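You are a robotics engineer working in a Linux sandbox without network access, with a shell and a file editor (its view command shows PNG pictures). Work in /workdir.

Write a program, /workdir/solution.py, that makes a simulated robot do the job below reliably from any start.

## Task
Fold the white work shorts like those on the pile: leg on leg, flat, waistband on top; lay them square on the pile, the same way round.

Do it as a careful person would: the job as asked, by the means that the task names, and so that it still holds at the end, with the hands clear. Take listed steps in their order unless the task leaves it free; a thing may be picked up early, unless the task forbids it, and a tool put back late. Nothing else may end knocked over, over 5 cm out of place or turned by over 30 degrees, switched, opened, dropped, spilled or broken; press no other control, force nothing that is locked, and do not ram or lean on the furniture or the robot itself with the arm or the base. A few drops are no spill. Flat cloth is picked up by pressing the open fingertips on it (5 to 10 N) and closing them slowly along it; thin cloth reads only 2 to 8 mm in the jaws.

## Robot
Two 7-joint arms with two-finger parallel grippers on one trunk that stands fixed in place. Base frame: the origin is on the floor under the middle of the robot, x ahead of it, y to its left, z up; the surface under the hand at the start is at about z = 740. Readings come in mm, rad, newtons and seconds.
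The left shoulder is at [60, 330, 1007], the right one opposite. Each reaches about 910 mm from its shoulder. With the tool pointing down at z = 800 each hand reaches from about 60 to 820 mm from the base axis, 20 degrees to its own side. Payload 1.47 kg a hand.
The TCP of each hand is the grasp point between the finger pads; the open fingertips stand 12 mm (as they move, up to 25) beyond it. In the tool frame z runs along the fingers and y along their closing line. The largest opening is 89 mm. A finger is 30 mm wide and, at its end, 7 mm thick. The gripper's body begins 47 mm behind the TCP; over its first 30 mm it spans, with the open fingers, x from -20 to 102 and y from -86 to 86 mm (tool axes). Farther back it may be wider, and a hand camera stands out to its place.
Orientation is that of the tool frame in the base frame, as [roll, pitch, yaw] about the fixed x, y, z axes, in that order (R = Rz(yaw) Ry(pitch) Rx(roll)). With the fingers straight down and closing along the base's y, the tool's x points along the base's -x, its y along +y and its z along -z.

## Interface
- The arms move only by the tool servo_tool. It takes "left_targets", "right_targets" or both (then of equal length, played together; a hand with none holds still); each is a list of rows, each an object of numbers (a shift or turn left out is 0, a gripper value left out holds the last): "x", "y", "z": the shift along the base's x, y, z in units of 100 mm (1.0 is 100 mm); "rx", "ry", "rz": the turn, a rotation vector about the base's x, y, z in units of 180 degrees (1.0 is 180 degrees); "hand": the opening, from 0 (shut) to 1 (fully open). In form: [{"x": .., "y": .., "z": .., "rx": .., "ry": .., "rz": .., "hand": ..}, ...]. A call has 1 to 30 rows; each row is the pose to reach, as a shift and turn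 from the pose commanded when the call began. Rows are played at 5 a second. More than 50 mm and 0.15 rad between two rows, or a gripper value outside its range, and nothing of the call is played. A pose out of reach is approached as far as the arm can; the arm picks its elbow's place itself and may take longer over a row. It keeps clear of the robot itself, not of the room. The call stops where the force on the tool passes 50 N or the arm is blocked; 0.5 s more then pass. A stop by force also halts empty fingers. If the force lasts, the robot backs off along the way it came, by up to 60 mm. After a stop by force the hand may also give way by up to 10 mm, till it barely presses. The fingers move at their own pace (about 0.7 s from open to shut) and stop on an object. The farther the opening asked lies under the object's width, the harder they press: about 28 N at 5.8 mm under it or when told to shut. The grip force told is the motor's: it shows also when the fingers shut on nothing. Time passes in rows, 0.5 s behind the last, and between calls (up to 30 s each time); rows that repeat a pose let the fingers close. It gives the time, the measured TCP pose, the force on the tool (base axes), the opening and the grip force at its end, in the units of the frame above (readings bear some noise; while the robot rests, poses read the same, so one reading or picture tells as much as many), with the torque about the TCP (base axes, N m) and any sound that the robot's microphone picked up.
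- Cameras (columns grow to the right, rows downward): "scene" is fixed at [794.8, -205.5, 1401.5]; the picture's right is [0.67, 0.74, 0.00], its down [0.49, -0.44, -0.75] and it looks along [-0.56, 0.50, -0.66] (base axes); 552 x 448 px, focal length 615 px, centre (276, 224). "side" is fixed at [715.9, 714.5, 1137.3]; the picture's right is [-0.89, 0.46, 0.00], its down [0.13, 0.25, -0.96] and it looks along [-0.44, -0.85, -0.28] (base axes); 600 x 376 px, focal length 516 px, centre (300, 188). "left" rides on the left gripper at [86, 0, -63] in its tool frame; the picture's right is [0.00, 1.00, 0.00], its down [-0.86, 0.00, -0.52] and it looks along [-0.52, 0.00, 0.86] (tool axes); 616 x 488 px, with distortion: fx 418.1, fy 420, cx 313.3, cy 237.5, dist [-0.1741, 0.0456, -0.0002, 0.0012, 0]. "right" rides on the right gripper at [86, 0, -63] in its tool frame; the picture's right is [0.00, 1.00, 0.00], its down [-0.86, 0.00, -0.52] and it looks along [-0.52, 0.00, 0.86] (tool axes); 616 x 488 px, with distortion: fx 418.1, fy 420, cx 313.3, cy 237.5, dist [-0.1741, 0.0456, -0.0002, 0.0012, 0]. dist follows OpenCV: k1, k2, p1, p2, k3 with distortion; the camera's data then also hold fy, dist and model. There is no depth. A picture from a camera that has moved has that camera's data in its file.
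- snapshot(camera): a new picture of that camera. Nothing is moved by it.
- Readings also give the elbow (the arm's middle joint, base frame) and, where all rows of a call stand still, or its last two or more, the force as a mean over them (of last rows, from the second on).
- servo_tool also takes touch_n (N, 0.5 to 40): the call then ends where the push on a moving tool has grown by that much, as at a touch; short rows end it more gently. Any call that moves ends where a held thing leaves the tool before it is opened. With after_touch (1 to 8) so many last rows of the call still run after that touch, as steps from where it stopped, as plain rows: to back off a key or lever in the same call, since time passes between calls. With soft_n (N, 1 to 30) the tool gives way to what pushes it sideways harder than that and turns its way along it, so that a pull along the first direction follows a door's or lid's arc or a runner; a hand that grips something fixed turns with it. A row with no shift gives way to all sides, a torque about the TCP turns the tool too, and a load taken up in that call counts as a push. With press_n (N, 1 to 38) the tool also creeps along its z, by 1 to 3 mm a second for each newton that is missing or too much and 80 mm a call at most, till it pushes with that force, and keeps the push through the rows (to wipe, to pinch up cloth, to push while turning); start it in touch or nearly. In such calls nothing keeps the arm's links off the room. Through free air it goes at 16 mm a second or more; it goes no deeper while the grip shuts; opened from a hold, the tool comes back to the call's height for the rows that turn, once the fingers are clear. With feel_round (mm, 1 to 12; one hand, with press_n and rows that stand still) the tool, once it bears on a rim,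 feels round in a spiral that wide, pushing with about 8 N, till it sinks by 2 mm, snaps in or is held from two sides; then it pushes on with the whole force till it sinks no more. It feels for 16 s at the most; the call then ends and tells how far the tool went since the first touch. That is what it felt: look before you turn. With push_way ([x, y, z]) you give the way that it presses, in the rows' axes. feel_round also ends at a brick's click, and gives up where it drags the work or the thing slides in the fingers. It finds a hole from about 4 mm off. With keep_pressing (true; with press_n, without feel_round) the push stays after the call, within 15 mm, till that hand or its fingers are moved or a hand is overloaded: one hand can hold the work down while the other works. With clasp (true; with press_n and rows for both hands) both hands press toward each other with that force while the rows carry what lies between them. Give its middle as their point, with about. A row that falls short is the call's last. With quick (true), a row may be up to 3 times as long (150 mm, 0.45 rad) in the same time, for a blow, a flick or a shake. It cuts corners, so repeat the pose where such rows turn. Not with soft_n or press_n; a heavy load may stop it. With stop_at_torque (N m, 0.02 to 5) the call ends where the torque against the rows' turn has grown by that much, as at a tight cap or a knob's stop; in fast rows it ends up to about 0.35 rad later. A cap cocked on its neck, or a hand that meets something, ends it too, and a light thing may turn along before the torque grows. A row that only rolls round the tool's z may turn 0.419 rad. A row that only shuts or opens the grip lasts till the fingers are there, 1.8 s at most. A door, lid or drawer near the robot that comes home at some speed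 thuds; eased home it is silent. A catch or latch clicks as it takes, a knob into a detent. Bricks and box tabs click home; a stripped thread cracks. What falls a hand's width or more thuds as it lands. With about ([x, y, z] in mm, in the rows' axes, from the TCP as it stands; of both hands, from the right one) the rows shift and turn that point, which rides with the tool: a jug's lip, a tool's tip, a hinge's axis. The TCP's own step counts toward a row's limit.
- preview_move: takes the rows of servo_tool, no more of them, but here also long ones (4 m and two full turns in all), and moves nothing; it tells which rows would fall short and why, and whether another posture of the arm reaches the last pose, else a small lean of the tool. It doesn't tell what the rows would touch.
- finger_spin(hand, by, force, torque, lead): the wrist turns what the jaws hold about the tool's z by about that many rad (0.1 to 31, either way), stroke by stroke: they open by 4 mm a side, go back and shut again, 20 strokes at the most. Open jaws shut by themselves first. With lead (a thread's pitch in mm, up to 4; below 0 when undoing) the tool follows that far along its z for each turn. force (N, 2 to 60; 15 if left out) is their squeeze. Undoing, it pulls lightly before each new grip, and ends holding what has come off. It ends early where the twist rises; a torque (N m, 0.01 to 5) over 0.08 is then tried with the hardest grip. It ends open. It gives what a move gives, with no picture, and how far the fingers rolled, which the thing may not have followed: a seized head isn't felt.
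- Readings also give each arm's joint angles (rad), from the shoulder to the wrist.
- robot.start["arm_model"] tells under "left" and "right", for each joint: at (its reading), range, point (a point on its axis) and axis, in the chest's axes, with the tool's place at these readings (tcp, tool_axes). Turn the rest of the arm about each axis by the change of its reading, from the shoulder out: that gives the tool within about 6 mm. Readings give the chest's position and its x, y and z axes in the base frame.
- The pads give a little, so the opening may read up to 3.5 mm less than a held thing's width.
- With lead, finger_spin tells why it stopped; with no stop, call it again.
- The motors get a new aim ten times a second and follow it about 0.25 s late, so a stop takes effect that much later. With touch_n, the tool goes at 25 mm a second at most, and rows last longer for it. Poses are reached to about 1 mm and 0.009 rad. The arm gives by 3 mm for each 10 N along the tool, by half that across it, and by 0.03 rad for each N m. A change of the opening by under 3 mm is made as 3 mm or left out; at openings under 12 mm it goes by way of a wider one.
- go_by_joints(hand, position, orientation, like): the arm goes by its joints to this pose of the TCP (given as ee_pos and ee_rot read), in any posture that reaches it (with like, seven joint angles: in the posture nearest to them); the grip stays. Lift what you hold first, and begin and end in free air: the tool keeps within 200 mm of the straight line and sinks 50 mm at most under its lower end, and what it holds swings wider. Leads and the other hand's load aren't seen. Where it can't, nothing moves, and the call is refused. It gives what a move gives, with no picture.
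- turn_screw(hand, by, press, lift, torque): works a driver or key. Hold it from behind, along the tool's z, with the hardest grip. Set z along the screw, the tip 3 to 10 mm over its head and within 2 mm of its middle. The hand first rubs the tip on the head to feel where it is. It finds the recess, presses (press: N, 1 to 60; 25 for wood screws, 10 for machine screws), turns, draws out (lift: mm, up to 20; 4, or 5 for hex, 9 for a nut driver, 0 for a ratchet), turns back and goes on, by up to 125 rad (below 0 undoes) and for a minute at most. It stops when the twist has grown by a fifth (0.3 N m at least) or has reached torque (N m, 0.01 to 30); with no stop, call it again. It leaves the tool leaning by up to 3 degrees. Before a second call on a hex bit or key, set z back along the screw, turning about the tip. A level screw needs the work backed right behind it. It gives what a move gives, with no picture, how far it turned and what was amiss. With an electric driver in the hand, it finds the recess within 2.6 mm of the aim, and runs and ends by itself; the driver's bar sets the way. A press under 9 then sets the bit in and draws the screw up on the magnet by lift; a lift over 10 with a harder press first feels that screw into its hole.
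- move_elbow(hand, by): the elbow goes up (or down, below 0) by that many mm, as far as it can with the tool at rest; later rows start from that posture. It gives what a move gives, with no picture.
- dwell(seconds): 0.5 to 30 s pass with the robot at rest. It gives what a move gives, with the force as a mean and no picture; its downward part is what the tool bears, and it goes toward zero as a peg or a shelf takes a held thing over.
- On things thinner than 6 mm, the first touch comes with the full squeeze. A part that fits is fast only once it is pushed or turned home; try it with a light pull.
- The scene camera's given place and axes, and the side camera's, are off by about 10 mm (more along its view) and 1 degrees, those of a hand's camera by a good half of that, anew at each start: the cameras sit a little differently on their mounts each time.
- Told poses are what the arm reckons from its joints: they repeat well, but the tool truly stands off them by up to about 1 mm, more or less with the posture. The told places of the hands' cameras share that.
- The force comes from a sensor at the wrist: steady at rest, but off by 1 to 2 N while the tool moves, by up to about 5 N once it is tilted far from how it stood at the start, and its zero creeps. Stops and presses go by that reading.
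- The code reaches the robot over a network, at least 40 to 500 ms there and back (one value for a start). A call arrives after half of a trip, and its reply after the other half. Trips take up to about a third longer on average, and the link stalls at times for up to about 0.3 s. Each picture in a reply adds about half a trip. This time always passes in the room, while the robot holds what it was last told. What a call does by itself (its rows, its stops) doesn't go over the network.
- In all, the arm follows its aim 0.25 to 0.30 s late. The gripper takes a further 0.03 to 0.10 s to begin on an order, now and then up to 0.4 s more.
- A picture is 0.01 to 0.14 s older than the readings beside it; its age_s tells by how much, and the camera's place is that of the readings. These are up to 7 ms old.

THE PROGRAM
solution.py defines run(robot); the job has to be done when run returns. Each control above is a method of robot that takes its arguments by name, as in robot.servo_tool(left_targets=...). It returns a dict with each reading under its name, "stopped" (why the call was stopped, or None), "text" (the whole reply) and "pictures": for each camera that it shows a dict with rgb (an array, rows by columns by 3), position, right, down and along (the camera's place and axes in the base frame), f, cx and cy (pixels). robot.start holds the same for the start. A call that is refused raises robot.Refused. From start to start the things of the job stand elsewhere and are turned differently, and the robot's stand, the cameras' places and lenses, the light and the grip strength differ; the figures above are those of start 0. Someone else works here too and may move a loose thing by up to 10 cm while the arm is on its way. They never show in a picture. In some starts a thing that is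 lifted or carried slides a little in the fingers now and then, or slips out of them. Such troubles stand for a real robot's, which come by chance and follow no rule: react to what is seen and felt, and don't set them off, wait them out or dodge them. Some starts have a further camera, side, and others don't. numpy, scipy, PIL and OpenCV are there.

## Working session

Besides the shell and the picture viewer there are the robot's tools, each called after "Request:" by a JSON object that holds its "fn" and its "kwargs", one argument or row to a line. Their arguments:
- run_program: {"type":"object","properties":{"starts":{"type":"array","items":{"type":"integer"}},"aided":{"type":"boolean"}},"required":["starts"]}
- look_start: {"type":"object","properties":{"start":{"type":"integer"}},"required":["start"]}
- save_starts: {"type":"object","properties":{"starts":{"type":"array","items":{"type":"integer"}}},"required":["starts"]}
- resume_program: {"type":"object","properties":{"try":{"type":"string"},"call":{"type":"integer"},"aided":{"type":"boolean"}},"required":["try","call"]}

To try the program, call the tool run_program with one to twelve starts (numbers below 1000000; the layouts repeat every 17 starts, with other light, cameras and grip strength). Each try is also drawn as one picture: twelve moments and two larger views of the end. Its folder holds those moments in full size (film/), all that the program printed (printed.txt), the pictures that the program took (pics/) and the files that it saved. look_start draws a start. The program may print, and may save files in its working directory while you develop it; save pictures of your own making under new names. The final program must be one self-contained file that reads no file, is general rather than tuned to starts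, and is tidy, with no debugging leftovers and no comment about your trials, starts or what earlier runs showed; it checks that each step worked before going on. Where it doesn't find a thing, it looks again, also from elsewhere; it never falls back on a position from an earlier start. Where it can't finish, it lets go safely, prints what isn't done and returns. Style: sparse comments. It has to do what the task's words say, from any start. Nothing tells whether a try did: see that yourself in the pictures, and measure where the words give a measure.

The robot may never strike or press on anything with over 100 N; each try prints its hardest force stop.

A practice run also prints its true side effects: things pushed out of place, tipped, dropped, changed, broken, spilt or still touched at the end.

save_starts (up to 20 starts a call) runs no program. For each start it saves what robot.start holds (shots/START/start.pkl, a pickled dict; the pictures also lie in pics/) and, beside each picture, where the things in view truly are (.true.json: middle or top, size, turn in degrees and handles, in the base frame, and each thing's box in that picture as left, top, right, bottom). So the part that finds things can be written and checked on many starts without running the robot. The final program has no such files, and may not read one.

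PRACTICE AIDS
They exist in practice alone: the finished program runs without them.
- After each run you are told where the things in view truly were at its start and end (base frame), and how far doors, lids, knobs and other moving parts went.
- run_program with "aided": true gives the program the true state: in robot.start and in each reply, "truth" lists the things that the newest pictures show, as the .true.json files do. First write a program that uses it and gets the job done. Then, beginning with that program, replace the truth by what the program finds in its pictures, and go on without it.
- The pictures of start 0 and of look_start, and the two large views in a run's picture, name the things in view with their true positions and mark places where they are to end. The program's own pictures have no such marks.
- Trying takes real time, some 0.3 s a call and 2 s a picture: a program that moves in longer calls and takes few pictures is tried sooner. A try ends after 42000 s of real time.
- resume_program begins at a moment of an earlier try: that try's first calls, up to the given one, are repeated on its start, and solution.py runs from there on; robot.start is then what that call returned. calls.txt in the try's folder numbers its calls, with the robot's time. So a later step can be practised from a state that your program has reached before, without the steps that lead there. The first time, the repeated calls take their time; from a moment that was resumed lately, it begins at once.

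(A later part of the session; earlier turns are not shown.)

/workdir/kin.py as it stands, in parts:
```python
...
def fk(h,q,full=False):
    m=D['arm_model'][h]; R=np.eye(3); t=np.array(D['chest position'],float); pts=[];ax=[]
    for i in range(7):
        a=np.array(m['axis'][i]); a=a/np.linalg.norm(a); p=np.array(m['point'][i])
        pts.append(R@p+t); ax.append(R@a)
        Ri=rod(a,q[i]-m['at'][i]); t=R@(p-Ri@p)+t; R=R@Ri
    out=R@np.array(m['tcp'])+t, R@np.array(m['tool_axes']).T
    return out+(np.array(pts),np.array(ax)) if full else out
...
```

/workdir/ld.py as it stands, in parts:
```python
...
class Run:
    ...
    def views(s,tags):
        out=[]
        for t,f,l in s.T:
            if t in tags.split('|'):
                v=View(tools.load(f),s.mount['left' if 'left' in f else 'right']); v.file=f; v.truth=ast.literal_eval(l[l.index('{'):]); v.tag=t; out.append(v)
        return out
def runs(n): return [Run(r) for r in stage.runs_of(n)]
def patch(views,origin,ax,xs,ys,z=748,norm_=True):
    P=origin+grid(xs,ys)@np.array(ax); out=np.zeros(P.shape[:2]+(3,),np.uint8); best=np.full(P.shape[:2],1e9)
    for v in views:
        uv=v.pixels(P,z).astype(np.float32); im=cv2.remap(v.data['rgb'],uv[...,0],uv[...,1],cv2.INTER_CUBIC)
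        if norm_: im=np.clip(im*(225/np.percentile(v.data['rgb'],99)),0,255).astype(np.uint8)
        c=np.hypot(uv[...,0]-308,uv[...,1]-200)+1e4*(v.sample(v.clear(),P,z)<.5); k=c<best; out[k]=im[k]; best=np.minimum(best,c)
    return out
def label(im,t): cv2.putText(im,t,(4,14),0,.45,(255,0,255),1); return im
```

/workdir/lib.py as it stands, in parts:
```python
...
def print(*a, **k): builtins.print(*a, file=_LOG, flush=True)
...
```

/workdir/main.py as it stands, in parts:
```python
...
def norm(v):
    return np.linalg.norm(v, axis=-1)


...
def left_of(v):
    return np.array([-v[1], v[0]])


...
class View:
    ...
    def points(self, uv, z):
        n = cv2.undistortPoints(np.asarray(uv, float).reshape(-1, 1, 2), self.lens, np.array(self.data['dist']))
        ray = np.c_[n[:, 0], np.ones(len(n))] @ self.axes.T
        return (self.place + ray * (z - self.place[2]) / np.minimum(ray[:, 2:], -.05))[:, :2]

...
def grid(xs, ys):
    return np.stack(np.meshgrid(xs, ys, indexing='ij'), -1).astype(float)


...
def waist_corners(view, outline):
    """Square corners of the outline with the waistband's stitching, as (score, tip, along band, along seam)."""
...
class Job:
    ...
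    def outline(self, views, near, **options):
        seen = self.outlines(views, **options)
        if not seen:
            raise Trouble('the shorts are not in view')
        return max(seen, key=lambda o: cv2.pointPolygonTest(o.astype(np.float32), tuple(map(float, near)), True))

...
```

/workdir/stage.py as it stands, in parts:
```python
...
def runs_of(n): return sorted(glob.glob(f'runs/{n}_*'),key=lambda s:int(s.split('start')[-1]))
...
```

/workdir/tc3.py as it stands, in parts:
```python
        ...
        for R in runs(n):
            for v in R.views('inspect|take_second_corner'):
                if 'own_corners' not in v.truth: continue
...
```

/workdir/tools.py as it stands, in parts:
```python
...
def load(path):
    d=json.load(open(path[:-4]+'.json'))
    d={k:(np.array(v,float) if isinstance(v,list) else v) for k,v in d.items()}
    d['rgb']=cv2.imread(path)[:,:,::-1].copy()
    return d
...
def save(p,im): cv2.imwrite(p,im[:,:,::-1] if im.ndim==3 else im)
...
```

View /workdir/runs/011_start45/film.png

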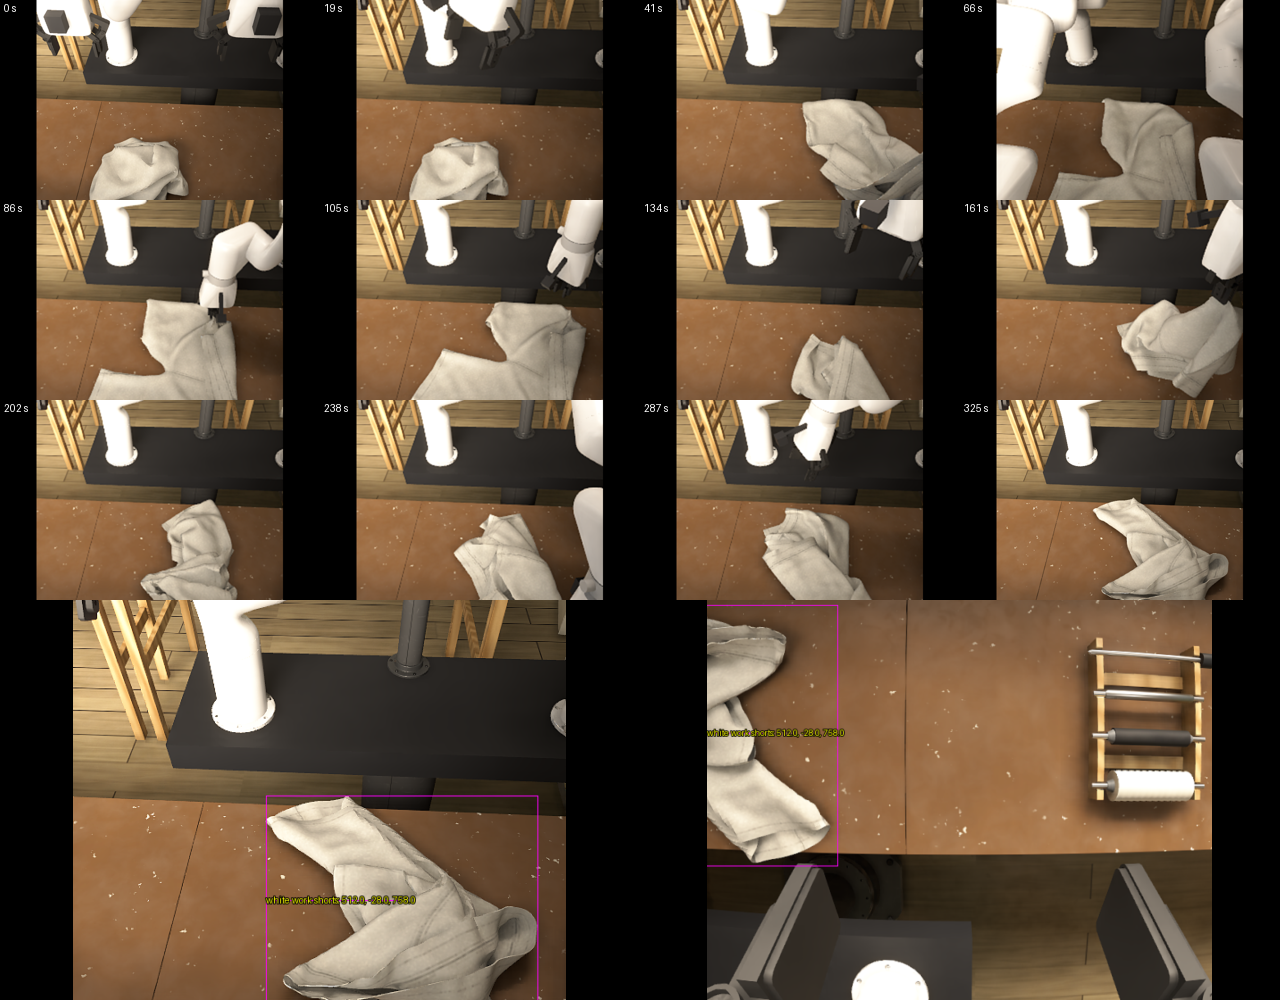

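```bash
cd /workdir && cat kin.py | head -40; cat > sq.py <<'E'
"""sequence of events of runs, with which true corner was meant; argv: run [starts]"""
import sys,re,ast,glob,numpy as np,stage
for r in stage.runs_of(sys.argv[1]):
    k=int(r.split('start')[-1])
    if len(sys.argv)>2 and str(k) not in sys.argv[2:]: continue
    out=[];C=None;last={};t=0
    def near(p):
        d=np.linalg.norm(np.array(C)[:,:2]-p[:2],axis=1); i=d.argmin(); return f"{'hhWW'[i]}{i}:{d[i]:.0f}"
    for l in open(r+'/log.txt'):
        m=re.search(r"'own_corners': (\[\[.*?\]\])",l)
        if m: C=ast.literal_eval(m[1])
        m=re.match(r'\d+ \S+ \S+ t (\S+)',l)
        if m:
            t=float(m[1])
            for h,p in re.findall(r'\| (\w) (\[.*?\])',l): last[h]=np.array(ast.literal_eval(p))
        if l.startswith('= find_first_corner'): out.append('F:'+('none' if 'None' in l else near(np.array(ast.literal_eval(l[20:])[0]))))
        elif l.startswith('= take_first_corner'): out.append('T1:'+near(last['l'])+l.split()[-1].join('()'))
        elif l.startswith('snap take_second'): out.append('.')
        elif l.startswith('= take_second_corner'): out.append('T2:'+near(last['r']))
        elif l.startswith('= measure_flat'): out.append('flat'+'/'.join(f'{float(x):.0f}' for x in re.findall(r'lack: \{left: (\S+), right: (\S+?)\}',l)[0]))
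        elif l.startswith('= TROUBLE') and (not out or l.split(None,3)[3].strip() not in out[-1]): out.append(f'[{t:.0f}s '+l[10:].strip()+']')
        elif re.match(r'= (loosen|shake_out|smooth_leg|measure_half|lay_on_pile|shove|INJECTED|TIMEOUT|retake|unfold)',l): out.append(l.split()[1])
        elif l.startswith('= overhang'): out.append('over'+str(np.round(ast.literal_eval(l[11:])).astype(int).tolist()))
        elif l.startswith('   !') and 'hardest' not in l and 'touch' not in l: out.append('{'+l[5:75].strip()+'}')
    print(k,f'({k%17})',' '.join(out))
E
python3 sq.py 011
```

```text
import numpy as np, pickle
from scipy.spatial.transform import Rotation as Rot
from scipy.optimize import least_squares
D=pickle.load(open('/workdir/shots/0/start.pkl','rb'))
def rod(a,t):
    K=np.array([[0,-a[2],a[1]],[a[2],0,-a[0]],[-a[1],a[0],0]])
    return np.eye(3)+np.sin(t)*K+(1-np.cos(t))*K@K
def fk(h,q,full=False):
    m=D['arm_model'][h]; R=np.eye(3); t=np.array(D['chest position'],float); pts=[];ax=[]
    for i in range(7):
        a=np.array(m['axis'][i]); a=a/np.linalg.norm(a); p=np.array(m['point'][i])
        pts.append(R@p+t); ax.append(R@a)
        Ri=rod(a,q[i]-m['at'][i]); t=R@(p-Ri@p)+t; R=R@Ri
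    out=R@np.array(m['tcp'])+t, R@np.array(m['tool_axes']).T
    return out+(np.array(pts),np.array(ax)) if full else out
def ik(h,p,R,q0=None,n=60):
    m=D['arm_model'][h]; rg=np.array(m['range']); q=np.array(q0 if q0 is not None else m['at'],float)
    R=R.as_matrix() if hasattr(R,'as_matrix') else R
    for i in range(n):
        a,B,pts,ax=fk(h,q,True)
        e=np.r_[(np.array(p)-a)/200,Rot.from_matrix(R@B.T).as_rotvec()]
        if np.linalg.norm(e)<1e-3: break
        J=np.vstack([np.cross(ax,a-pts).T/200,ax.T])
        dq=J.T@np.linalg.solve(J@J.T+.01*np.eye(6),e)
        q=np.clip(q+dq*min(1,.3/np.abs(dq).max()),rg[:,0]+.03,rg[:,1]-.03)
    return q,np.linalg.norm(e[:3])*200,np.linalg.norm(e[3:])
if __name__=='__main__':
    def down(yaw=0.0, lean=0.0):
        return Rot.from_euler('z', yaw) * Rot.from_euler('y', lean) * Rot.from_euler('xyz', [np.pi, 0, np.pi])
    for z,lean in [(750,0),(800,0),(1000,0),(1150,0),(1250,0),(1300,-.5),(1400,-.8),(1500,-1.2),(1600,-1.57)]:
        print('z',z,'lean',lean)
        for x in range(850,199,-100):
            s=''
            for y in range(800,-501,-50):
                az=np.arctan2(y-330,x-60)
                R=Rot.from_euler('z',az)*down(0,lean)
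                q,e,r=ik('left',[x,y,z],R,[-az,0,0,1.5,0,1.5,0]) 
                q2,e2,r2=ik('left',[x,y,z],R,[-az,0,0,1.5,0,1.5,2.8]) 
                s+='#' if min(e+r*100,e2+r2*100)<2 else '.'
            print(x,s)
23 (6) F:W3:13 T1:W3:4(1.58) . T2:W2:15 flat12/-8 measure_half lay_on_pile over[10, 1, 4, -3]
24 (7) F:W3:15 T1:W3:6(1.57) . T2:W2:3 flat15/16 flat14/-2 smooth_leg measure_half shove lay_on_pile over[5, 1, 0, -4] shove
29 (12) F:W3:14 T1:W3:7(1.57) . T2:W2:8 flat-4/24 flat-1/7 smooth_leg measure_half lay_on_pile over[8, 5, 4, -4]
30 (13) F:W3:14 T1:W3:6(1.57) . T2:W2:8 flat5/-5 flat4/-11 smooth_leg measure_half INJECTED [137s fold injected] loosen F:h1:182 T1:h1:169(-1.57) . . . [234s take_second_corner the second corner of the waistband was not found] {left hand out of reach, approached as far as the arm can: row 3 (row 3} loosen F:none shake_out F:none shake_out F:h1:82 T1:h1:80(1.57) . . . [416s take_second_corner the second corner of the waistband was not found]
31 (14) F:W3:12 T1:W3:4(1.57) . T2:W2:8 flat9/8 flat7/7 smooth_leg measure_half lay_on_pile over[7, 1, 6, -2] INJECTED [229s fold injected] loosen F:W3:94 T1:W3:87(1.57) . . T2:W2:43 flat250/176 [374s measure_flat a corner of the shorts is not where it was laid] loosen F:h0:123 T1:h0:111(1.57) . . . [488s take_second_corner the second corner of the waistband was not found] TIMEOUT
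34 (0) F:W3:15 T1:W3:6(1.57) . T2:W2:13 flat8/13 flat10/-6 smooth_leg measure_half INJECTED [159s lay_on_pile the cloth slipped out of the fingers] {left hand out of reach, approached as far as the arm can: row 8 (row 8} {stopped in row 8 (right hand): the force on the tool passed its limit} loosen F:none shake_out F:h0:7 T1:h0:13(1.57) . . . [295s take_second_corner the second corner of the waistband was not found] loosen F:none shake_out F:none shake_out F:W3:28 T1:W3:18(1.57) . . . [464s take_second_corner the second corner of the waistband was not found]
37 (3) F:W3:16 T1:W3:17(-1.57) . . T2:W2:13 flat-1/3 measure_half lay_on_pile over[11, 8, 2, 2]
38 (4) F:W3:15 T1:W3:5(1.57) . T2:W2:11 INJECTED [64s lay_flat the cloth slipped out of the fingers] loosen F:none shake_out F:h1:48 T1:h1:36(1.57) . . . [189s take_second_corner the second corner of the waistband was not found] loosen F:none shake_out F:h1:13 T1:h1:11(1.57) . . . [326s take_second_corner the second corner of the waistband was not found]
39 (5) F:W3:12 T1:W3:5(1.57) . T2:W2:13 flat-1/6 flat-1/-6 smooth_leg measure_half lay_on_pile over[0, 2, 4, 11]
43 (9) F:W3:12 T1:W3:6(1.57) . T2:W2:2 flat-2/-6 flat-2/-14 smooth_leg measure_half INJECTED [131s fold injected] loosen F:none shake_out F:W3:92 T1:W3:81(-1.57) . . {left hand out of reach, approached as far as the arm can: row 8 (row 8} [247s trail an arm did not get through] loosen F:none shake_out F:none shake_out F:none shake_out F:none shake_out F:none shake_out F:W2:3 T1:W2:9(1.57) . T2:W3:7 flat27/26 flat2/26 smooth_leg flat3/9 smooth_leg measure_half TIMEOUT
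45 (11) F:W3:13 T1:W3:12(-1.57) . T2:h0:34 flat34/231 [96s measure_flat a corner of the shorts is not where it was laid] loosen F:h1:233 T1:h1:224(-1.58) . . {left hand out of reach, approached as far as the arm can: row 9 (row 9} [192s trail an arm did not get through] {the left forearm leant on something, up to 115 N} {stopped in row 8 (left hand): the arm was blocked (forearm on somethin} loosen F:none shake_out F:W3:3 T1:W3:10(-1.57) . {the left upper arm leant on something, up to 22 N} {stopped in row 4 (left hand): the arm was blocked (upper arm on someth} [310s trail an arm did not get through] {the left forearm leant on something, up to 109 N} {stopped in row 6 (left hand): the force on the tool passed its limit a} {the left forearm leant on something, up to 42 N}
50 (16) F:W3:12 T1:W3:6(1.57) . T2:W2:10 flat-1/2 measure_half shove lay_on_pile over[8, 6, 5, 2] shove
```

```bash
cd /workdir && cat > el.py <<'E'
"""elbow heights and joint margins per stage; argv: runs"""
import sys,re,ast,numpy as np,stage,kin,collections
rg={h:np.array(kin.D['arm_model'][h]['range']) for h in('left','right')}
print(rg['left'].round(2).tolist())
for n in sys.argv[1:]:
  for r in stage.runs_of(n):
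    k=int(r.split('start')[-1]); rows=[]; first=True
    for l in open(r+'/log.txt'):
        if 'TROUBLE' in l or 'INJECTED' in l: first=False
        m=re.match(r'(\d+) (\S*) \S+ t (\S+)',l)
        if not m: continue
        for h,q in re.findall(r'\| (\w) .*? q(\[.*?\])',l):
            h={'l':'left','r':'right'}[h]; q=np.array(ast.literal_eval(q)); e=kin.fk(h,q,True)[2][3]
            rows.append((first,h,m[1],m[2].split('/')[-2:],e[2],q))
    s=f'{k}({k%17})'
    for ph in (True,False):
        R=[x for x in rows if x[0]==ph]
        if not R: continue
        lo=min(R,key=lambda x:x[4]); s+=f" | low {lo[1][0]} {lo[4]:.0f} @{lo[2]} {lo[3][0]}"
        for h in('left','right'):
            Q=np.array([x[5] for x in R if x[1]==h]); s+=f" {h[0]}q3 {np.abs(Q[:,2]).max():.1f} q1 {np.abs(Q[:,0]).max():.1f} q7 {np.abs(Q[:,6]).max():.1f}"
    print(s)
E
python3 el.py 010 011
```

```text
[[-3.05, 3.05], [-2.02, 2.06], [-3.05, 3.05], [-0.05, 3.16], [-3.05, 3.05], [-1.66, 3.11], [-3.05, 3.05]]
17(0) | low l 960 @89 fold lq3 2.8 q1 2.8 q7 2.9 rq3 1.2 q1 1.8 q7 2.2
18(1) | low l 971 @85 bring_pile_near lq3 2.8 q1 2.6 q7 3.0 rq3 2.7 q1 2.3 q7 2.5
19(2) | low r 1036 @85 fold lq3 2.5 q1 2.1 q7 2.1 rq3 1.0 q1 1.3 q7 2.3
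20(3) | low l 1045 @80 fold lq3 2.2 q1 2.9 q7 2.1 rq3 0.9 q1 1.1 q7 2.3
21(4) | low r 1014 @48 fold_leg_on_leg lq3 0.9 q1 0.7 q7 2.4 rq3 2.9 q1 2.4 q7 2.2
22(5) | low l 1022 @66 take_first_corner lq3 1.1 q1 0.8 q7 3.1 rq3 0.9 q1 0.7 q7 2.6 | low l 1022 @68 work lq3 1.2 q1 1.0 q7 3.1 rq3 0.4 q1 0.2 q7 0.1
25(8) | low r 1064 @93 fold lq3 2.4 q1 2.0 q7 1.9 rq3 1.0 q1 1.9 q7 2.5
26(9) | low l 971 @91 fold lq3 2.9 q1 2.8 q7 2.9 rq3 2.6 q1 2.3 q7 2.3
27(10) | low r 1035 @76 fold lq3 0.9 q1 0.9 q7 2.1 rq3 1.0 q1 1.3 q7 2.4
28(11) | low l 1069 @45 take_first_corner lq3 1.8 q1 0.9 q7 3.1 rq3 0.6 q1 0.6 q7 1.1 | low l 1044 @57 shake_out lq3 2.3 q1 2.6 q7 3.1 rq3 0.0 q1 0.5 q7 0.5
32(15) | low l 1029 @76 fold lq3 2.6 q1 1.7 q7 1.8 rq3 0.9 q1 1.4 q7 2.5
33(16) | low l 1029 @71 bring_pile_near lq3 2.4 q1 2.0 q7 2.1 rq3 1.0 q1 1.9 q7 2.8
23(6) | low r 1068 @45 fold_leg_on_leg lq3 2.9 q1 2.8 q7 2.7 rq3 0.9 q1 1.0 q7 2.2
24(7) | low r 1041 @58 fold_leg_on_leg lq3 1.1 q1 1.2 q7 2.2 rq3 2.9 q1 2.6 q7 2.3
29(12) | low l 1018 @74 fold lq3 2.8 q1 2.6 q7 3.0 rq3 0.9 q1 1.4 q7 2.2
30(13) | low r 975 @57 fold_leg_on_leg lq3 0.5 q1 0.5 q7 2.4 rq3 0.7 q1 0.6 q7 2.2 | low l 915 @127 loosen lq3 2.1 q1 3.0 q7 3.1 rq3 0.5 q1 0.3 q7 0.4
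31(14) | low r 1014 @59 fold_leg_on_leg lq3 0.9 q1 1.1 q7 2.2 rq3 2.6 q1 2.3 q7 2.3 | low l 1099 @157 spread lq3 2.4 q1 2.7 q7 2.0 rq3 2.3 q1 3.1 q7 2.7
34(0) | low l 1004 @60 fold_leg_on_leg lq3 2.8 q1 2.6 q7 3.1 rq3 1.0 q1 0.7 q7 2.5 | low l 1046 @92 let_go lq3 2.7 q1 2.8 q7 2.2 rq3 0.5 q1 0.9 q7 1.4
37(3) | low l 1045 @74 fold lq3 2.7 q1 2.9 q7 2.5 rq3 0.9 q1 0.9 q7 2.4
38(4) | low r 1151 @32 take_second_corner lq3 0.8 q1 0.7 q7 1.7 rq3 0.9 q1 0.7 q7 2.2 | low l 1127 @157 take_first_corner lq3 2.7 q1 2.7 q7 2.1 rq3 0.4 q1 0.3 q7 2.1
39(5) | low r 1065 @54 fold_leg_on_leg lq3 0.8 q1 1.2 q7 2.8 rq3 0.9 q1 1.1 q7 2.4
43(9) | low r 1014 @60 fold_leg_on_leg lq3 2.1 q1 2.6 q7 1.6 rq3 2.9 q1 2.6 q7 2.2 | low l 1065 @305 fold_leg_on_leg lq3 3.1 q1 3.0 q7 3.1 rq3 2.6 q1 2.1 q7 2.8
45(11) | low l 1047 @25 take_first_corner lq3 2.2 q1 2.5 q7 2.4 rq3 0.8 q1 0.6 q7 2.9 | low l 1019 @92 take_first_corner lq3 3.1 q1 3.0 q7 3.1 rq3 0.5 q1 1.0 q7 0.1
50(16) | low l 1025 @70 bring_pile_near lq3 2.9 q1 2.1 q7 2.0 rq3 0.8 q1 1.0 q7 2.7
```

```bash
cd /workdir && grep -v 'hardest press' runs/011_start45/log.txt | grep -vE '^(snap|= )' | sed -E 's/ real [0-9]+//' | awk '$1+0>=160 || /^   !/' | tail -26 | cut -c1-230; echo; grep -v 'hardest press' runs/011_start34/log.txt | sed -E 's/ real [0-9]+//' | grep -A12 'INJECTED' | cut -c1-250
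```

```text
   ! left hand out of reach, approached as far as the arm can: row 9 (row 9: joint 1, 3, 7 at its end (1 is at the shoulder); short by 43.0 mm and 0.07 rad)
   ! the left forearm leant on something, up to 115 N
   ! stopped in row 8 (left hand): the arm was blocked (forearm on something outside); the commanded pose is now the measured one
161 find_first_corner/inspect servo t 286.8 | l [327, -151, 942] [-1.06, 0.18, -0.32] F0.5 w88.7 q[-0.2, 0.3, 1.4, 2.1, -0.5, 0.6, 0.4] | r [369, -451, 1151] [0.0, 0.5, -0.01] F1.1 w88.7 q[0.5, -1.1, -0.5, 2.3, -0.5, 1.3, 0.1]
163 take_first_corner/take servo t 288.9 | l [363, -195, 892] [-0.27, -0.0, 0.0] F0.6 w48.7 q[0.4, 0.7, 0.8, 1.5, -0.5, 1.2, 1.1]
164 take_first_corner/take servo t 290.3 | l [364, -194, 786] [-0.28, 0.0, -0.0] F0.3 w48.7 q[0.5, 0.8, 0.7, 1.6, -0.6, 1.0, 1.1]
165 take_first_corner/take servo t 292.1 | l [364, -195, 770] [-0.27, 0.0, 0.0] F2.5 w49.3 q[0.5, 0.9, 0.7, 1.6, -0.6, 0.9, 1.2]
166 take_first_corner/take servo t 293.7 | l [363, -196, 771] [-0.27, 0.0, -0.0] F6.9 w3.2 q[0.5, 0.8, 0.7, 1.6, -0.6, 0.9, 1.2]
167 take_second_corner/trail servo t 294.9 | l [363, -194, 888] [-0.27, -0.0, -0.0] F1.4 w2.9 q[0.5, 0.7, 0.8, 1.5, -0.5, 1.2, 1.1]
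168 take_second_corner/trail servo t 301.5 | l [460, 32, 1152] [-2.5, 0.0, -0.01] F1.8 w2.9 q[-0.5, 0.5, 1.6, 1.3, -0.6, 1.8, -1.5]
169 take_second_corner/trail servo t 304.9 | l [608, 306, 879] [-2.5, -0.24, -0.44] F1.5 w2.9 q[-1.0, 1.2, 1.4, 1.5, -0.7, 1.5, -2.1]
170 spread/take_second_corner servo t 306.5 | r [565, -24, 1100] [0.54, 0.3, 0.18] F0.3 w88.7 q[1.0, 0.1, -0.5, 1.7, 0.1, 1.0, -0.0]
172 spread/take_second_corner servo t 308.5 | r [370, -451, 1150] [-0.0, 0.51, -0.0] F0.7 w88.7 q[0.5, -1.1, -0.5, 2.3, -0.5, 1.3, 0.1]
173 take_second_corner/trail servo t 310.5 | l [591, 247, 927] [-2.46, -0.18, -0.46] F0.8 w2.9 q[-1.0, 1.1, 1.5, 1.6, -0.6, 1.4, -2.0]
   ! the left upper arm leant on something, up to 22 N
   ! stopped in row 4 (left hand): the arm was blocked (upper arm on something outside); the commanded pose is now the measured one
174 let_go servo t 314.1 | l [594, -150, 853] [-2.46, 0.07, -0.06] F0.6 w2.9 q[0.3, 1.2, 1.0, 0.9, -0.9, 1.3, -1.4]
175 let_go servo t 316.1 | l [594, -150, 852] [-2.46, 0.07, -0.06] F0.4 w39.7 q[0.3, 1.2, 1.0, 0.9, -0.9, 1.3, -1.4]
176 let_go servo t 317.4 | l [594, -149, 961] [-2.45, 0.09, -0.08] F0.9 w39.7 q[0.4, 1.1, 1.0, 0.6, -0.8, 1.5, -1.5]
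177 let_go servo t 319.5 | l [472, 168, 1060] [-1.15, 0.31, -0.05] F0.4 w88.7 q[-1.5, 0.7, 2.2, 2.2, -0.8, 1.2, -0.2] | r [371, -452, 1150] [0.0, 0.51, 0.0] F0.7 w88.7 q[0.5, -1.1, -0.5, 2.3, -0.5, 1.3, 0.1]
   ! the left forearm leant on something, up to 109 N
   ! stopped in row 6 (left hand): the force on the tool passed its limit at 75 N (the readings are from after the stop); the commanded pose is now the measured one
178 let_go go_by t 322.9 | l [370, 450, 1150] [0.0, 0.5, 0.0] F0.4 w88.7 q[-0.5, -0.8, -0.0, 2.4, 0.2, 1.2, -0.5]
   ! the left forearm leant on something, up to 42 N
179 let_go servo t 323.9 | l [370, 450, 1150] [0.0, 0.5, 0.0] F0.4 w88.7 q[-0.5, -0.8, -0.0, 2.4, 0.2, 1.2, -0.5]
180 let_go servo t 325.0 | l [370, 449, 1150] [-0.01, 0.49, -0.0] F0.4 w88.7 q[-0.5, -0.8, -0.0, 2.4, 0.2, 1.2, -0.5] | r [370, -450, 1149] [0.0, 0.5, -0.0] F1.1 w88.7 q[0.5, -1.1, -0.5, 2.3, -0.5, 1.3, 0.1]

= INJECTED drop
86 fold/lay_on_pile servo t 154.0 | r [527, -240, 1104] [1.64, -0.01, -0.0] F0.2 w26.5 q[0.7, 0.0, -0.5, 1.6, 0.0, 1.5, -1.4]
87 fold/lay_on_pile servo t 155.1 | r [527, -240, 1104] [1.64, -0.01, -0.0] F0.3 w0.0 q[0.7, 0.0, -0.5, 1.6, 0.0, 1.5, -1.4]
88 fold/lay_on_pile servo t 158.9 | l [657, 592, 1085] [1.64, 0.07, 0.03] F2.7 w7.6 q[-0.8, 1.0, 1.6, 0.6, -1.3, 1.9, 1.5] | r [657, 344, 1066] [1.63, 0.88, 0.98] F0.7 w0.0 q[0.9, 1.2, -0.2, 0.6, 0.5, 0.0, -1.1]
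= TROUBLE lay_on_pile the cloth slipped out of the fingers
= TROUBLE fold the cloth slipped out of the fingers
89 let_go servo t 161.0 | l [604, 362, 1084] [1.68, 0.01, -0.04] F4.4 w7.6 q[-1.0, 1.0, 1.9, 1.3, -1.0, 1.9, 2.2]
   ! left hand out of reach, approached as far as the arm can: row 8 (row 8: the arm would meet the other arm; short by 15.0 mm and 0.0 rad)
   ! stopped in row 8 (right hand): the force on the tool passed its limit at 57 N (the readings are from after the stop); the commanded pose is now the measured one
90 let_go servo t 163.1 | l [606, 361, 1085] [1.68, 0.02, -0.03] F1.2 w39.6 q[-1.0, 1.0, 1.9, 1.3, -1.0, 1.9, 2.2]
91 let_go servo t 164.5 | l [605, 362, 1194] [1.68, 0.02, -0.03] F0.8 w39.6 q[-0.6, 0.8, 1.7, 0.7, -1.1, 2.2, 2.0]
92 let_go servo t 167.8 | l [370, 450, 1150] [-0.0, 0.5, -0.0] F1.3 w88.8 q[-1.6, 1.6, 2.7, 2.2, -1.1, 2.1, 0.7] | r [370, -450, 1150] [0.0, 0.5, -0.0] F0.4 w88.3 q[-0.2, -0.9, -0.2, 2.4, -0.0, 1.2, -0.3]
= let_go None
```

```bash
cd /workdir && python3 - <<'E'
import kin,numpy as np
for q in ([-1.7,0.6,2.3,2.2,-0.6,1.2,-0.5],[-1.5,0.7,2.2,2.2,-0.8,1.2,-0.2],[-1.0,1.1,1.5,1.6,-0.6,1.4,-2.0],[-1.0,1.2,1.4,1.5,-0.7,1.5,-2.1],[-1.6,1.6,2.7,2.2,-1.1,2.1,0.7],[-0.5,-0.8,0,2.4,.2,1.2,-.5],[-2.3,-1.3,2.2,.9,1.1,1,-1.6]):
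    a,B,p,ax=kin.fk('left',np.array(q),True); print(q,a.round(),'elbow',p[3].round(),'wrist',p[5].round())
E
cat > el2.py <<'E'
"""elbow places of the logged runs"""
import sys,re,ast,numpy as np,stage,kin,cv2
im=np.full((700,1500,3),255,np.uint8)
def px(p): return int(350-p[1]*.4+0),int(350-p[0]*.6)
def px2(p): return int(1100-p[1]*.4),int(650-(p[2]-900)*1.2)
for y in range(-700,701,100): cv2.line(im,px((-400,y)),px((500,y)),(225,)*3); cv2.line(im,px2((0,y,900)),px2((0,y,1400)),(225,)*3); cv2.putText(im,str(y),(px((0,y))[0]-12,690),0,.33,(0,0,0)); cv2.putText(im,str(y),(px2((0,y,0))[0]-12,690),0,.33,(0,0,0))
for x in range(-400,501,100): cv2.line(im,px((x,-700)),px((x,700)),(225,)*3); cv2.putText(im,str(x),(5,px((x,0))[1]),0,.33,(0,0,0))
for z in range(900,1401,100): cv2.line(im,px2((0,-700,z)),px2((0,700,z)),(225,)*3); cv2.putText(im,str(z),(770,px2((0,0,z))[1]),0,.33,(0,0,0))
ex=[]
for n in sys.argv[1:]:
  for r in stage.runs_of(n):
    first=True
    for l in open(r+'/log.txt'):
        if 'TROUBLE' in l or 'INJECTED' in l: first=False
        m=re.match(r'(\d+) (\S*) \S+ t (\S+)',l)
        if not m: continue
        for h,q in re.findall(r'\| (\w) .*? q(\[.*?\])',l):
            h={'l':'left','r':'right'}[h]; e=kin.fk(h,np.array(ast.literal_eval(q)),True)[2][3]+np.random.randn(3)*3
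            c=((255,0,0) if h=='left' else (0,150,0)) if first else (0,0,255)
            cv2.circle(im,px(e),2,c,-1); cv2.circle(im,px2(e),2,c,-1)
            if first and abs(e[1])>540: ex.append((r[5:],m[1],m[2],h[0],e.round().astype(int).tolist()))
cv2.imwrite('pics/s1.png',im)
import collections; print(collections.Counter((x[2],x[3]) for x in ex).most_common(20))
E
python3 el2.py 010 011
```

```text
[-1.7, 0.6, 2.3, 2.2, -0.6, 1.2, -0.5] [ 461.  185. 1050.] elbow [  81.  470. 1269.] wrist [ 353.  248. 1275.]
[-1.5, 0.7, 2.2, 2.2, -0.8, 1.2, -0.2] [ 476.  165. 1050.] elbow [ 114.  492. 1251.] wrist [ 358.  239. 1267.]
[-1.0, 1.1, 1.5, 1.6, -0.6, 1.4, -2.0] [600. 249. 935.] elbow [ 246.  523. 1136.] wrist [ 574.  397. 1145.]
[-1.0, 1.2, 1.4, 1.5, -0.7, 1.5, -2.1] [604. 323. 865.] elbow [ 253.  534. 1105.] wrist [ 594.  453. 1088.]
[-1.6, 1.6, 2.7, 2.2, -1.1, 2.1, 0.7] [ 371.  440. 1144.] elbow [  74.  625. 1046.] wrist [ 216.  498. 1341.]
[-0.5, -0.8, 0, 2.4, 0.2, 1.2, -0.5] [ 365.  451. 1113.] elbow [ -92.  247. 1249.] wrist [ 210.  412. 1316.]
[-2.3, -1.3, 2.2, 0.9, 1.1, 1, -1.6] [757.  -5. 791.] elbow [ 285.  142. 1056.] wrist [ 617.   38. 1004.]
[(('fold/press_fold', 'l'), 24), (('fold/pat_down', 'l'), 23), (('fold_leg_on_leg/take', 'l'), 14), (('fold/overhang', 'r'), 14), (('fold/measure_half', 'l'), 10), (('bring_pile_near/shove', 'l'), 9), (('fold/lay_on_pile', 'r'), 8), (('let_go', 'l'), 7), (('let_go', 'r'), 7), (('fold/fold_leg_on_leg', 'r'), 7), (('smooth_leg/take', 'l'), 5), (('fold/locate_pile', 'l'), 5), (('fold/overhang', 'l'), 5), (('fold/lay_on_pile', 'l'), 5), (('put_pile_back/shove', 'r'), 4), (('put_pile_back/shove', 'l'), 2), (('fold/locate_pile', 'r'), 2), (('bring_pile_near/locate_pile', 'l'), 1), (('bring_pile_near/shove', 'r'), 1), (('bring_pile_near/locate_pile',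 'r'), 1)]
```

View /workdir/pics/s1.png

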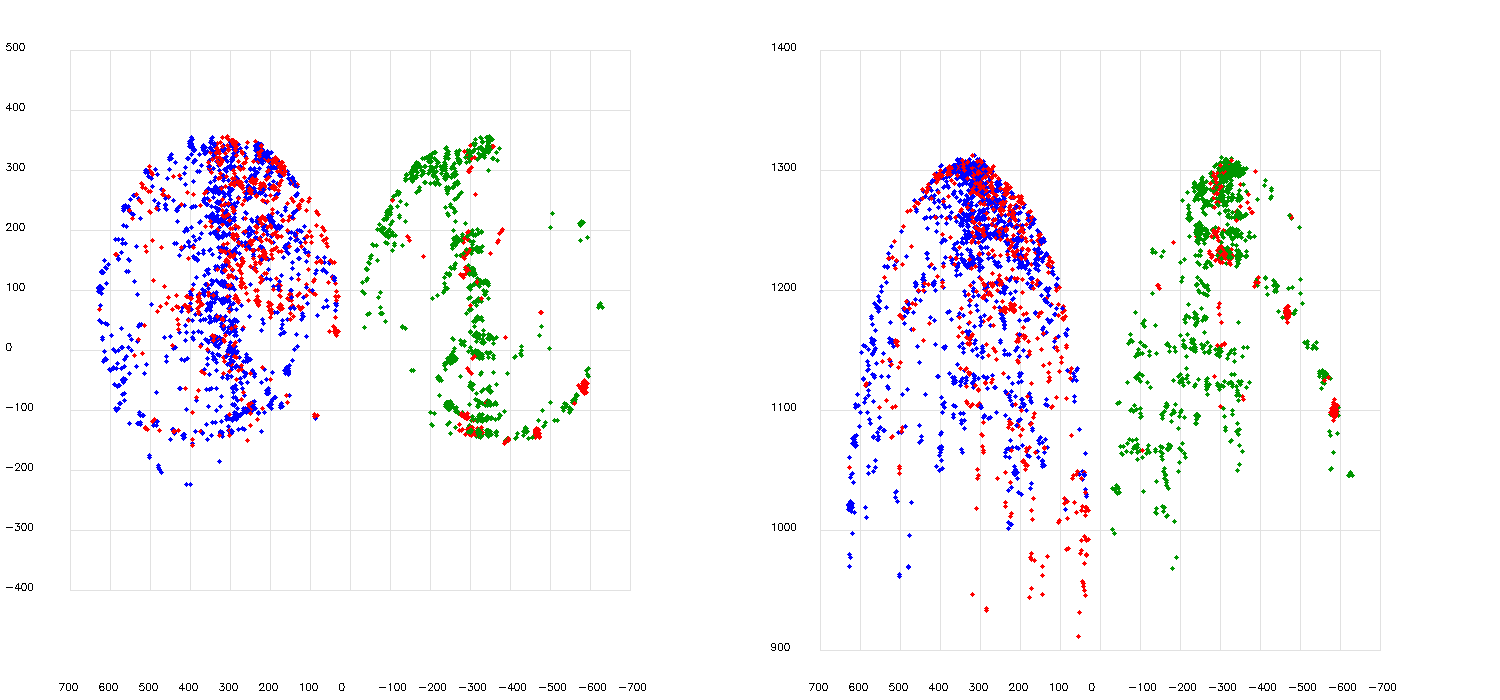

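```bash
cd /workdir && python3 - <<'E'
import json,glob,cv2,numpy as np,tools
seen={}
for k in range(17):
    T={t['name']:t for f in glob.glob(f'shots/{k}/pics/*.true.json') for t in json.load(open(f))['things']}
    print(k,[(n,[round(x) for x in t.get('centre',t.get('top',[0]))],t.get('size')) for n,t in T.items() if not any(w in n for w in('shorts','roller','rod','spindle','paster'))], [f.split('_')[-1][:-4] for f in glob.glob(f'shots/{k}/pics/*.png')])
ims=[]
for k in range(17):
    for c in ('scene','side'):
        for f in glob.glob(f'shots/{k}/pics/*{c}.png'):
            im=cv2.resize(cv2.imread(f),(330,250))[...,::-1].copy(); cv2.putText(im,f'{k} {c}',(4,16),0,.6,(255,0,255),2); ims.append(im)
tools.save('pics/s1.png',tools.grid(ims,6,330,250))
E
```

```text
0 [] ['scene', 'left', 'right', 'side']
1 [] ['scene', 'left', 'right', 'side']
2 [] ['scene', 'left', 'right', 'side']
3 [] ['scene', 'left', 'right', 'side']
4 [] ['scene', 'left', 'right', 'side']
5 [] ['scene', 'left', 'right', 'side']
6 [] ['scene', 'left', 'right', 'side']
7 [] ['scene', 'left', 'right', 'side']
8 [] ['scene', 'left', 'right', 'side']
9 [] ['scene', 'left', 'right', 'side']
10 [] ['scene', 'left', 'right', 'side']
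11 [] ['scene', 'left', 'right', 'side']
12 [] ['scene', 'left', 'right', 'side']
13 [] ['scene', 'left', 'right', 'side']
14 [] ['scene', 'left', 'right', 'side']
15 [] ['scene', 'left', 'right', 'side']
16 [] ['scene', 'left', 'right', 'side']
```

View /workdir/pics/s1.png

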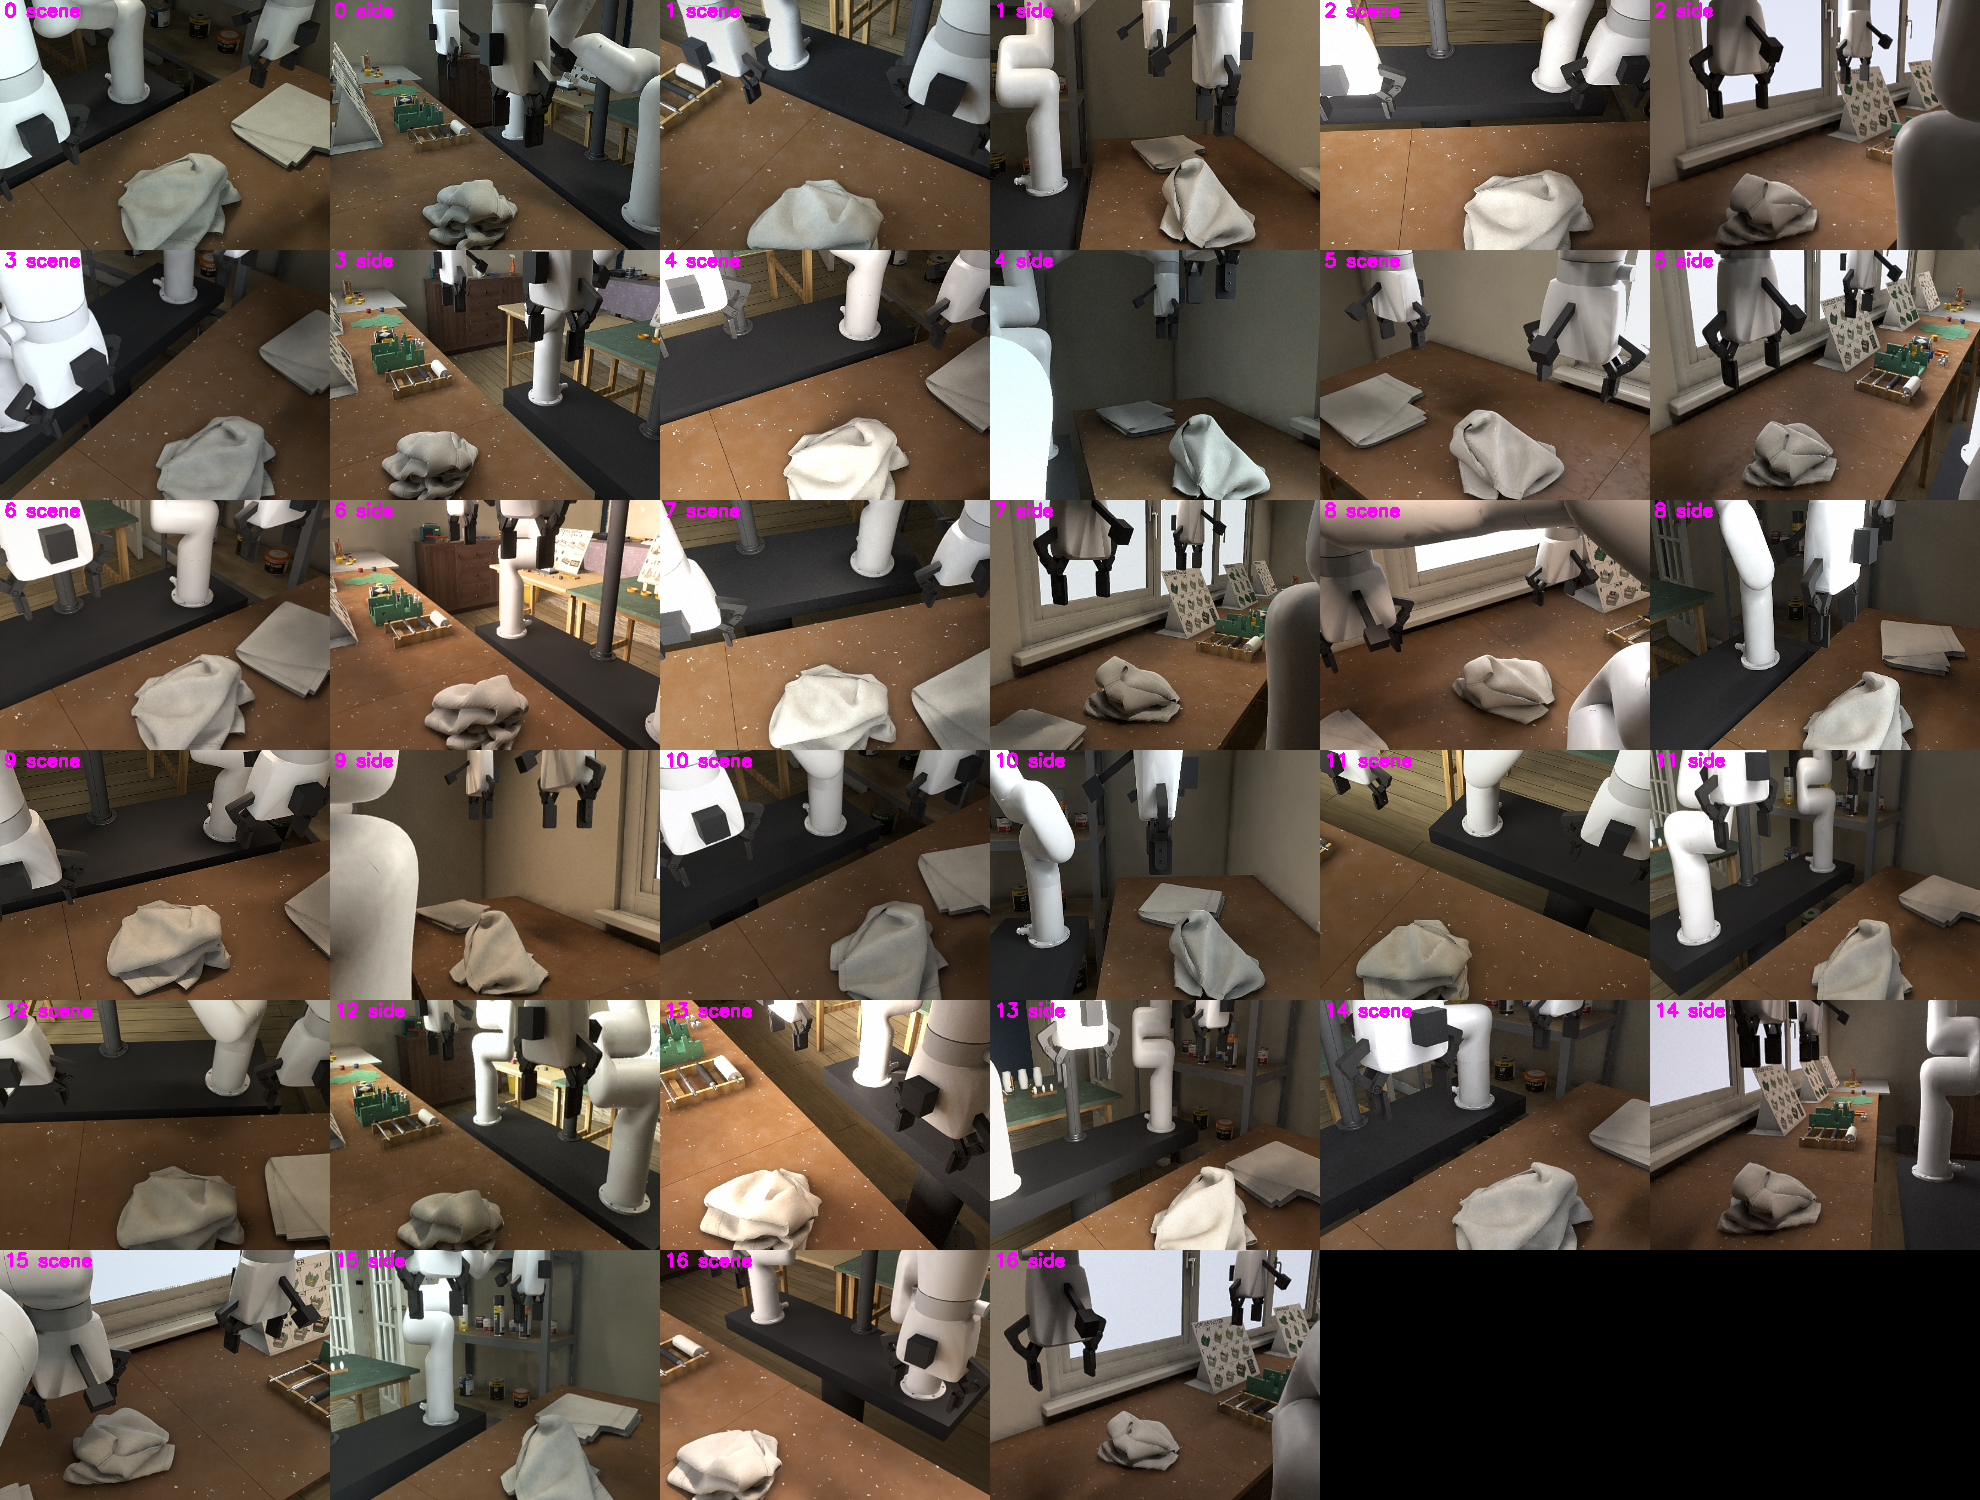

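```bash
cd /workdir && cat tc4.py | head -40; grep -h -A1 '^snap take_second' runs/01[01]_*/log.txt | grep waist_corners | cut -c1-75 | head -60 | awk '{print $3}' | tr -d '[,' | tr '\n' ' '
```

```text
import pickle,inspect
from ld import *
import main
from scipy.ndimage import maximum_filter1d
D=pickle.load(open('tc3.pkl','rb')); src=inspect.getsource(main.waist_corners)
def test(name,*subs):
    s=src
    for a,b in subs: assert a in s,a; s=s.replace(a,b)
    G=dict(vars(main)); G['maximum_filter1d']=maximum_filter1d; exec(s,G); out={}
    for k,tag,v,o in D:
        W=np.array(v.truth['own_corners'])[2:,:2]; seen=[]
        for sc,tip,band,seam in G['waist_corners'](v,o):
            if any(norm(tip-t)<8 for t in seen): continue
            seen.append(tip)
            if norm(v.pixels(tip[None],748)[0]-(320,170))>(45 if tag=='inspect' else 150): continue
            out.setdefault((tag[:4],bool(norm(W-tip).min()<24)),[]).append(round(float(sc),2))
    print(name)
    for key,l in sorted(out.items()): print('  ',key,len(l),sorted(l,reverse=not key[1])[:8])
test('base')
deep=("lines = np.percentile(np.minimum(grey_closing(shades, (21, 1)) - shades, .12), 40, axis=1)","dips = grey_closing(shades, (21, 1)) - shades\n                lines = np.percentile(np.minimum(dips, .12) * (maximum_filter1d(dips, 21, axis=0) < DEEP), 40, axis=1)")
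for d in (.2,.3): test(f'deep {d}',(deep[0],deep[1].replace('DEEP',str(d))))
test('narrow',("np.arange(6, 20)","np.arange(4, 15)"))
test('narrow+close15',("np.arange(6, 20)","np.arange(4, 15)"),("(21, 1)","(15, 1)"))
test('narrow+dark',("np.arange(6, 20)","np.arange(4, 15)"),("best = max(best, lines[52:80].max() - np.median(lines))","even = np.exp(-(np.ptp(np.median(grey_closing(shades, (21, 1))[10:80], axis=1)) / .6) ** 4)\n                best = max(best, (lines[52:80].max() - np.median(lines)) * even)"))
test('narrow+hem',("np.arange(6, 20)","np.arange(4, 15)"),("lines[52:80].max() - np.median(lines)","lines[52:80].max() - lines[20:44].mean()"))
0.68 0.45 0.71 0.79 0.73 0.58 0.89 0.7 0.33 0.73 0.2 0.51 0.44 0.8 0.62 0.3 0.03 0.1 0.29 0.17 0.17 0.19 0.05 0.15 0.56 0.46 0.63 0.42 ] ] 0.04 0.28 0.07 0.23 ] 0.43 0.72 0.04 0.04 0.07 ] ] ] 0.84 0.6 0.15 0.03 0.5 0.85 0.43 0.78 0.42 0.32 
```

```bash
cd /workdir && cat > cp.py <<'E'
"""patches of picked corners; argv: run"""
import sys
from ld import *
ims=[]
for R in runs(sys.argv[1]):
    j=R.job
    for v in R.views('inspect|take_second_corner'):
        C=np.array(v.truth['own_corners'])
        try: o=j.outline([v],v.points([[308,200]],748)[0])
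        except Trouble: continue
        cs=waist_corners(v,o)
        if not cs or cs[0][0]<(.22 if v.tag=='inspect' else .04): continue
        s,tip,band,seam=cs[0]; d=norm(C[:,:2]-tip); i=d.argmin()
        if ims and norm(tip-ims[-1][2])<10 and ims[-1][3]==R.k: continue
        side=np.sign(left_of(band)@seam)
        im=patch([v],tip,[left_of(band)*side,band],np.arange(-20,110,.7),np.arange(-20,110,.7))
        ims.append((i>1 and d[i]<25,label(im,f"{R.k} {v.tag[0]} {s:.2f} {'hhWW'[i]}{d[i]:.0f}"),tip,R.k))
ims.sort(key=lambda x:-x[0])
tools.save('pics/s1.png',tools.grid([x[1] for x in ims],10,186,186))
E
python3 cp.py 011
```

```text
Traceback (most recent call last):
  File "/workdir/cp.py", line 18, in <module>
    ims.sort(key=lambda x:-x[0])
    ~~~~~~~~^^^^^^^^^^^^^^^^^^^^
  File "/workdir/cp.py", line 18, in <lambda>
    ims.sort(key=lambda x:-x[0])
                          ^^^^^
TypeError: The numpy boolean negative, the `-` operator, is not supported, use the `~` operator or the logical_not function instead.
```

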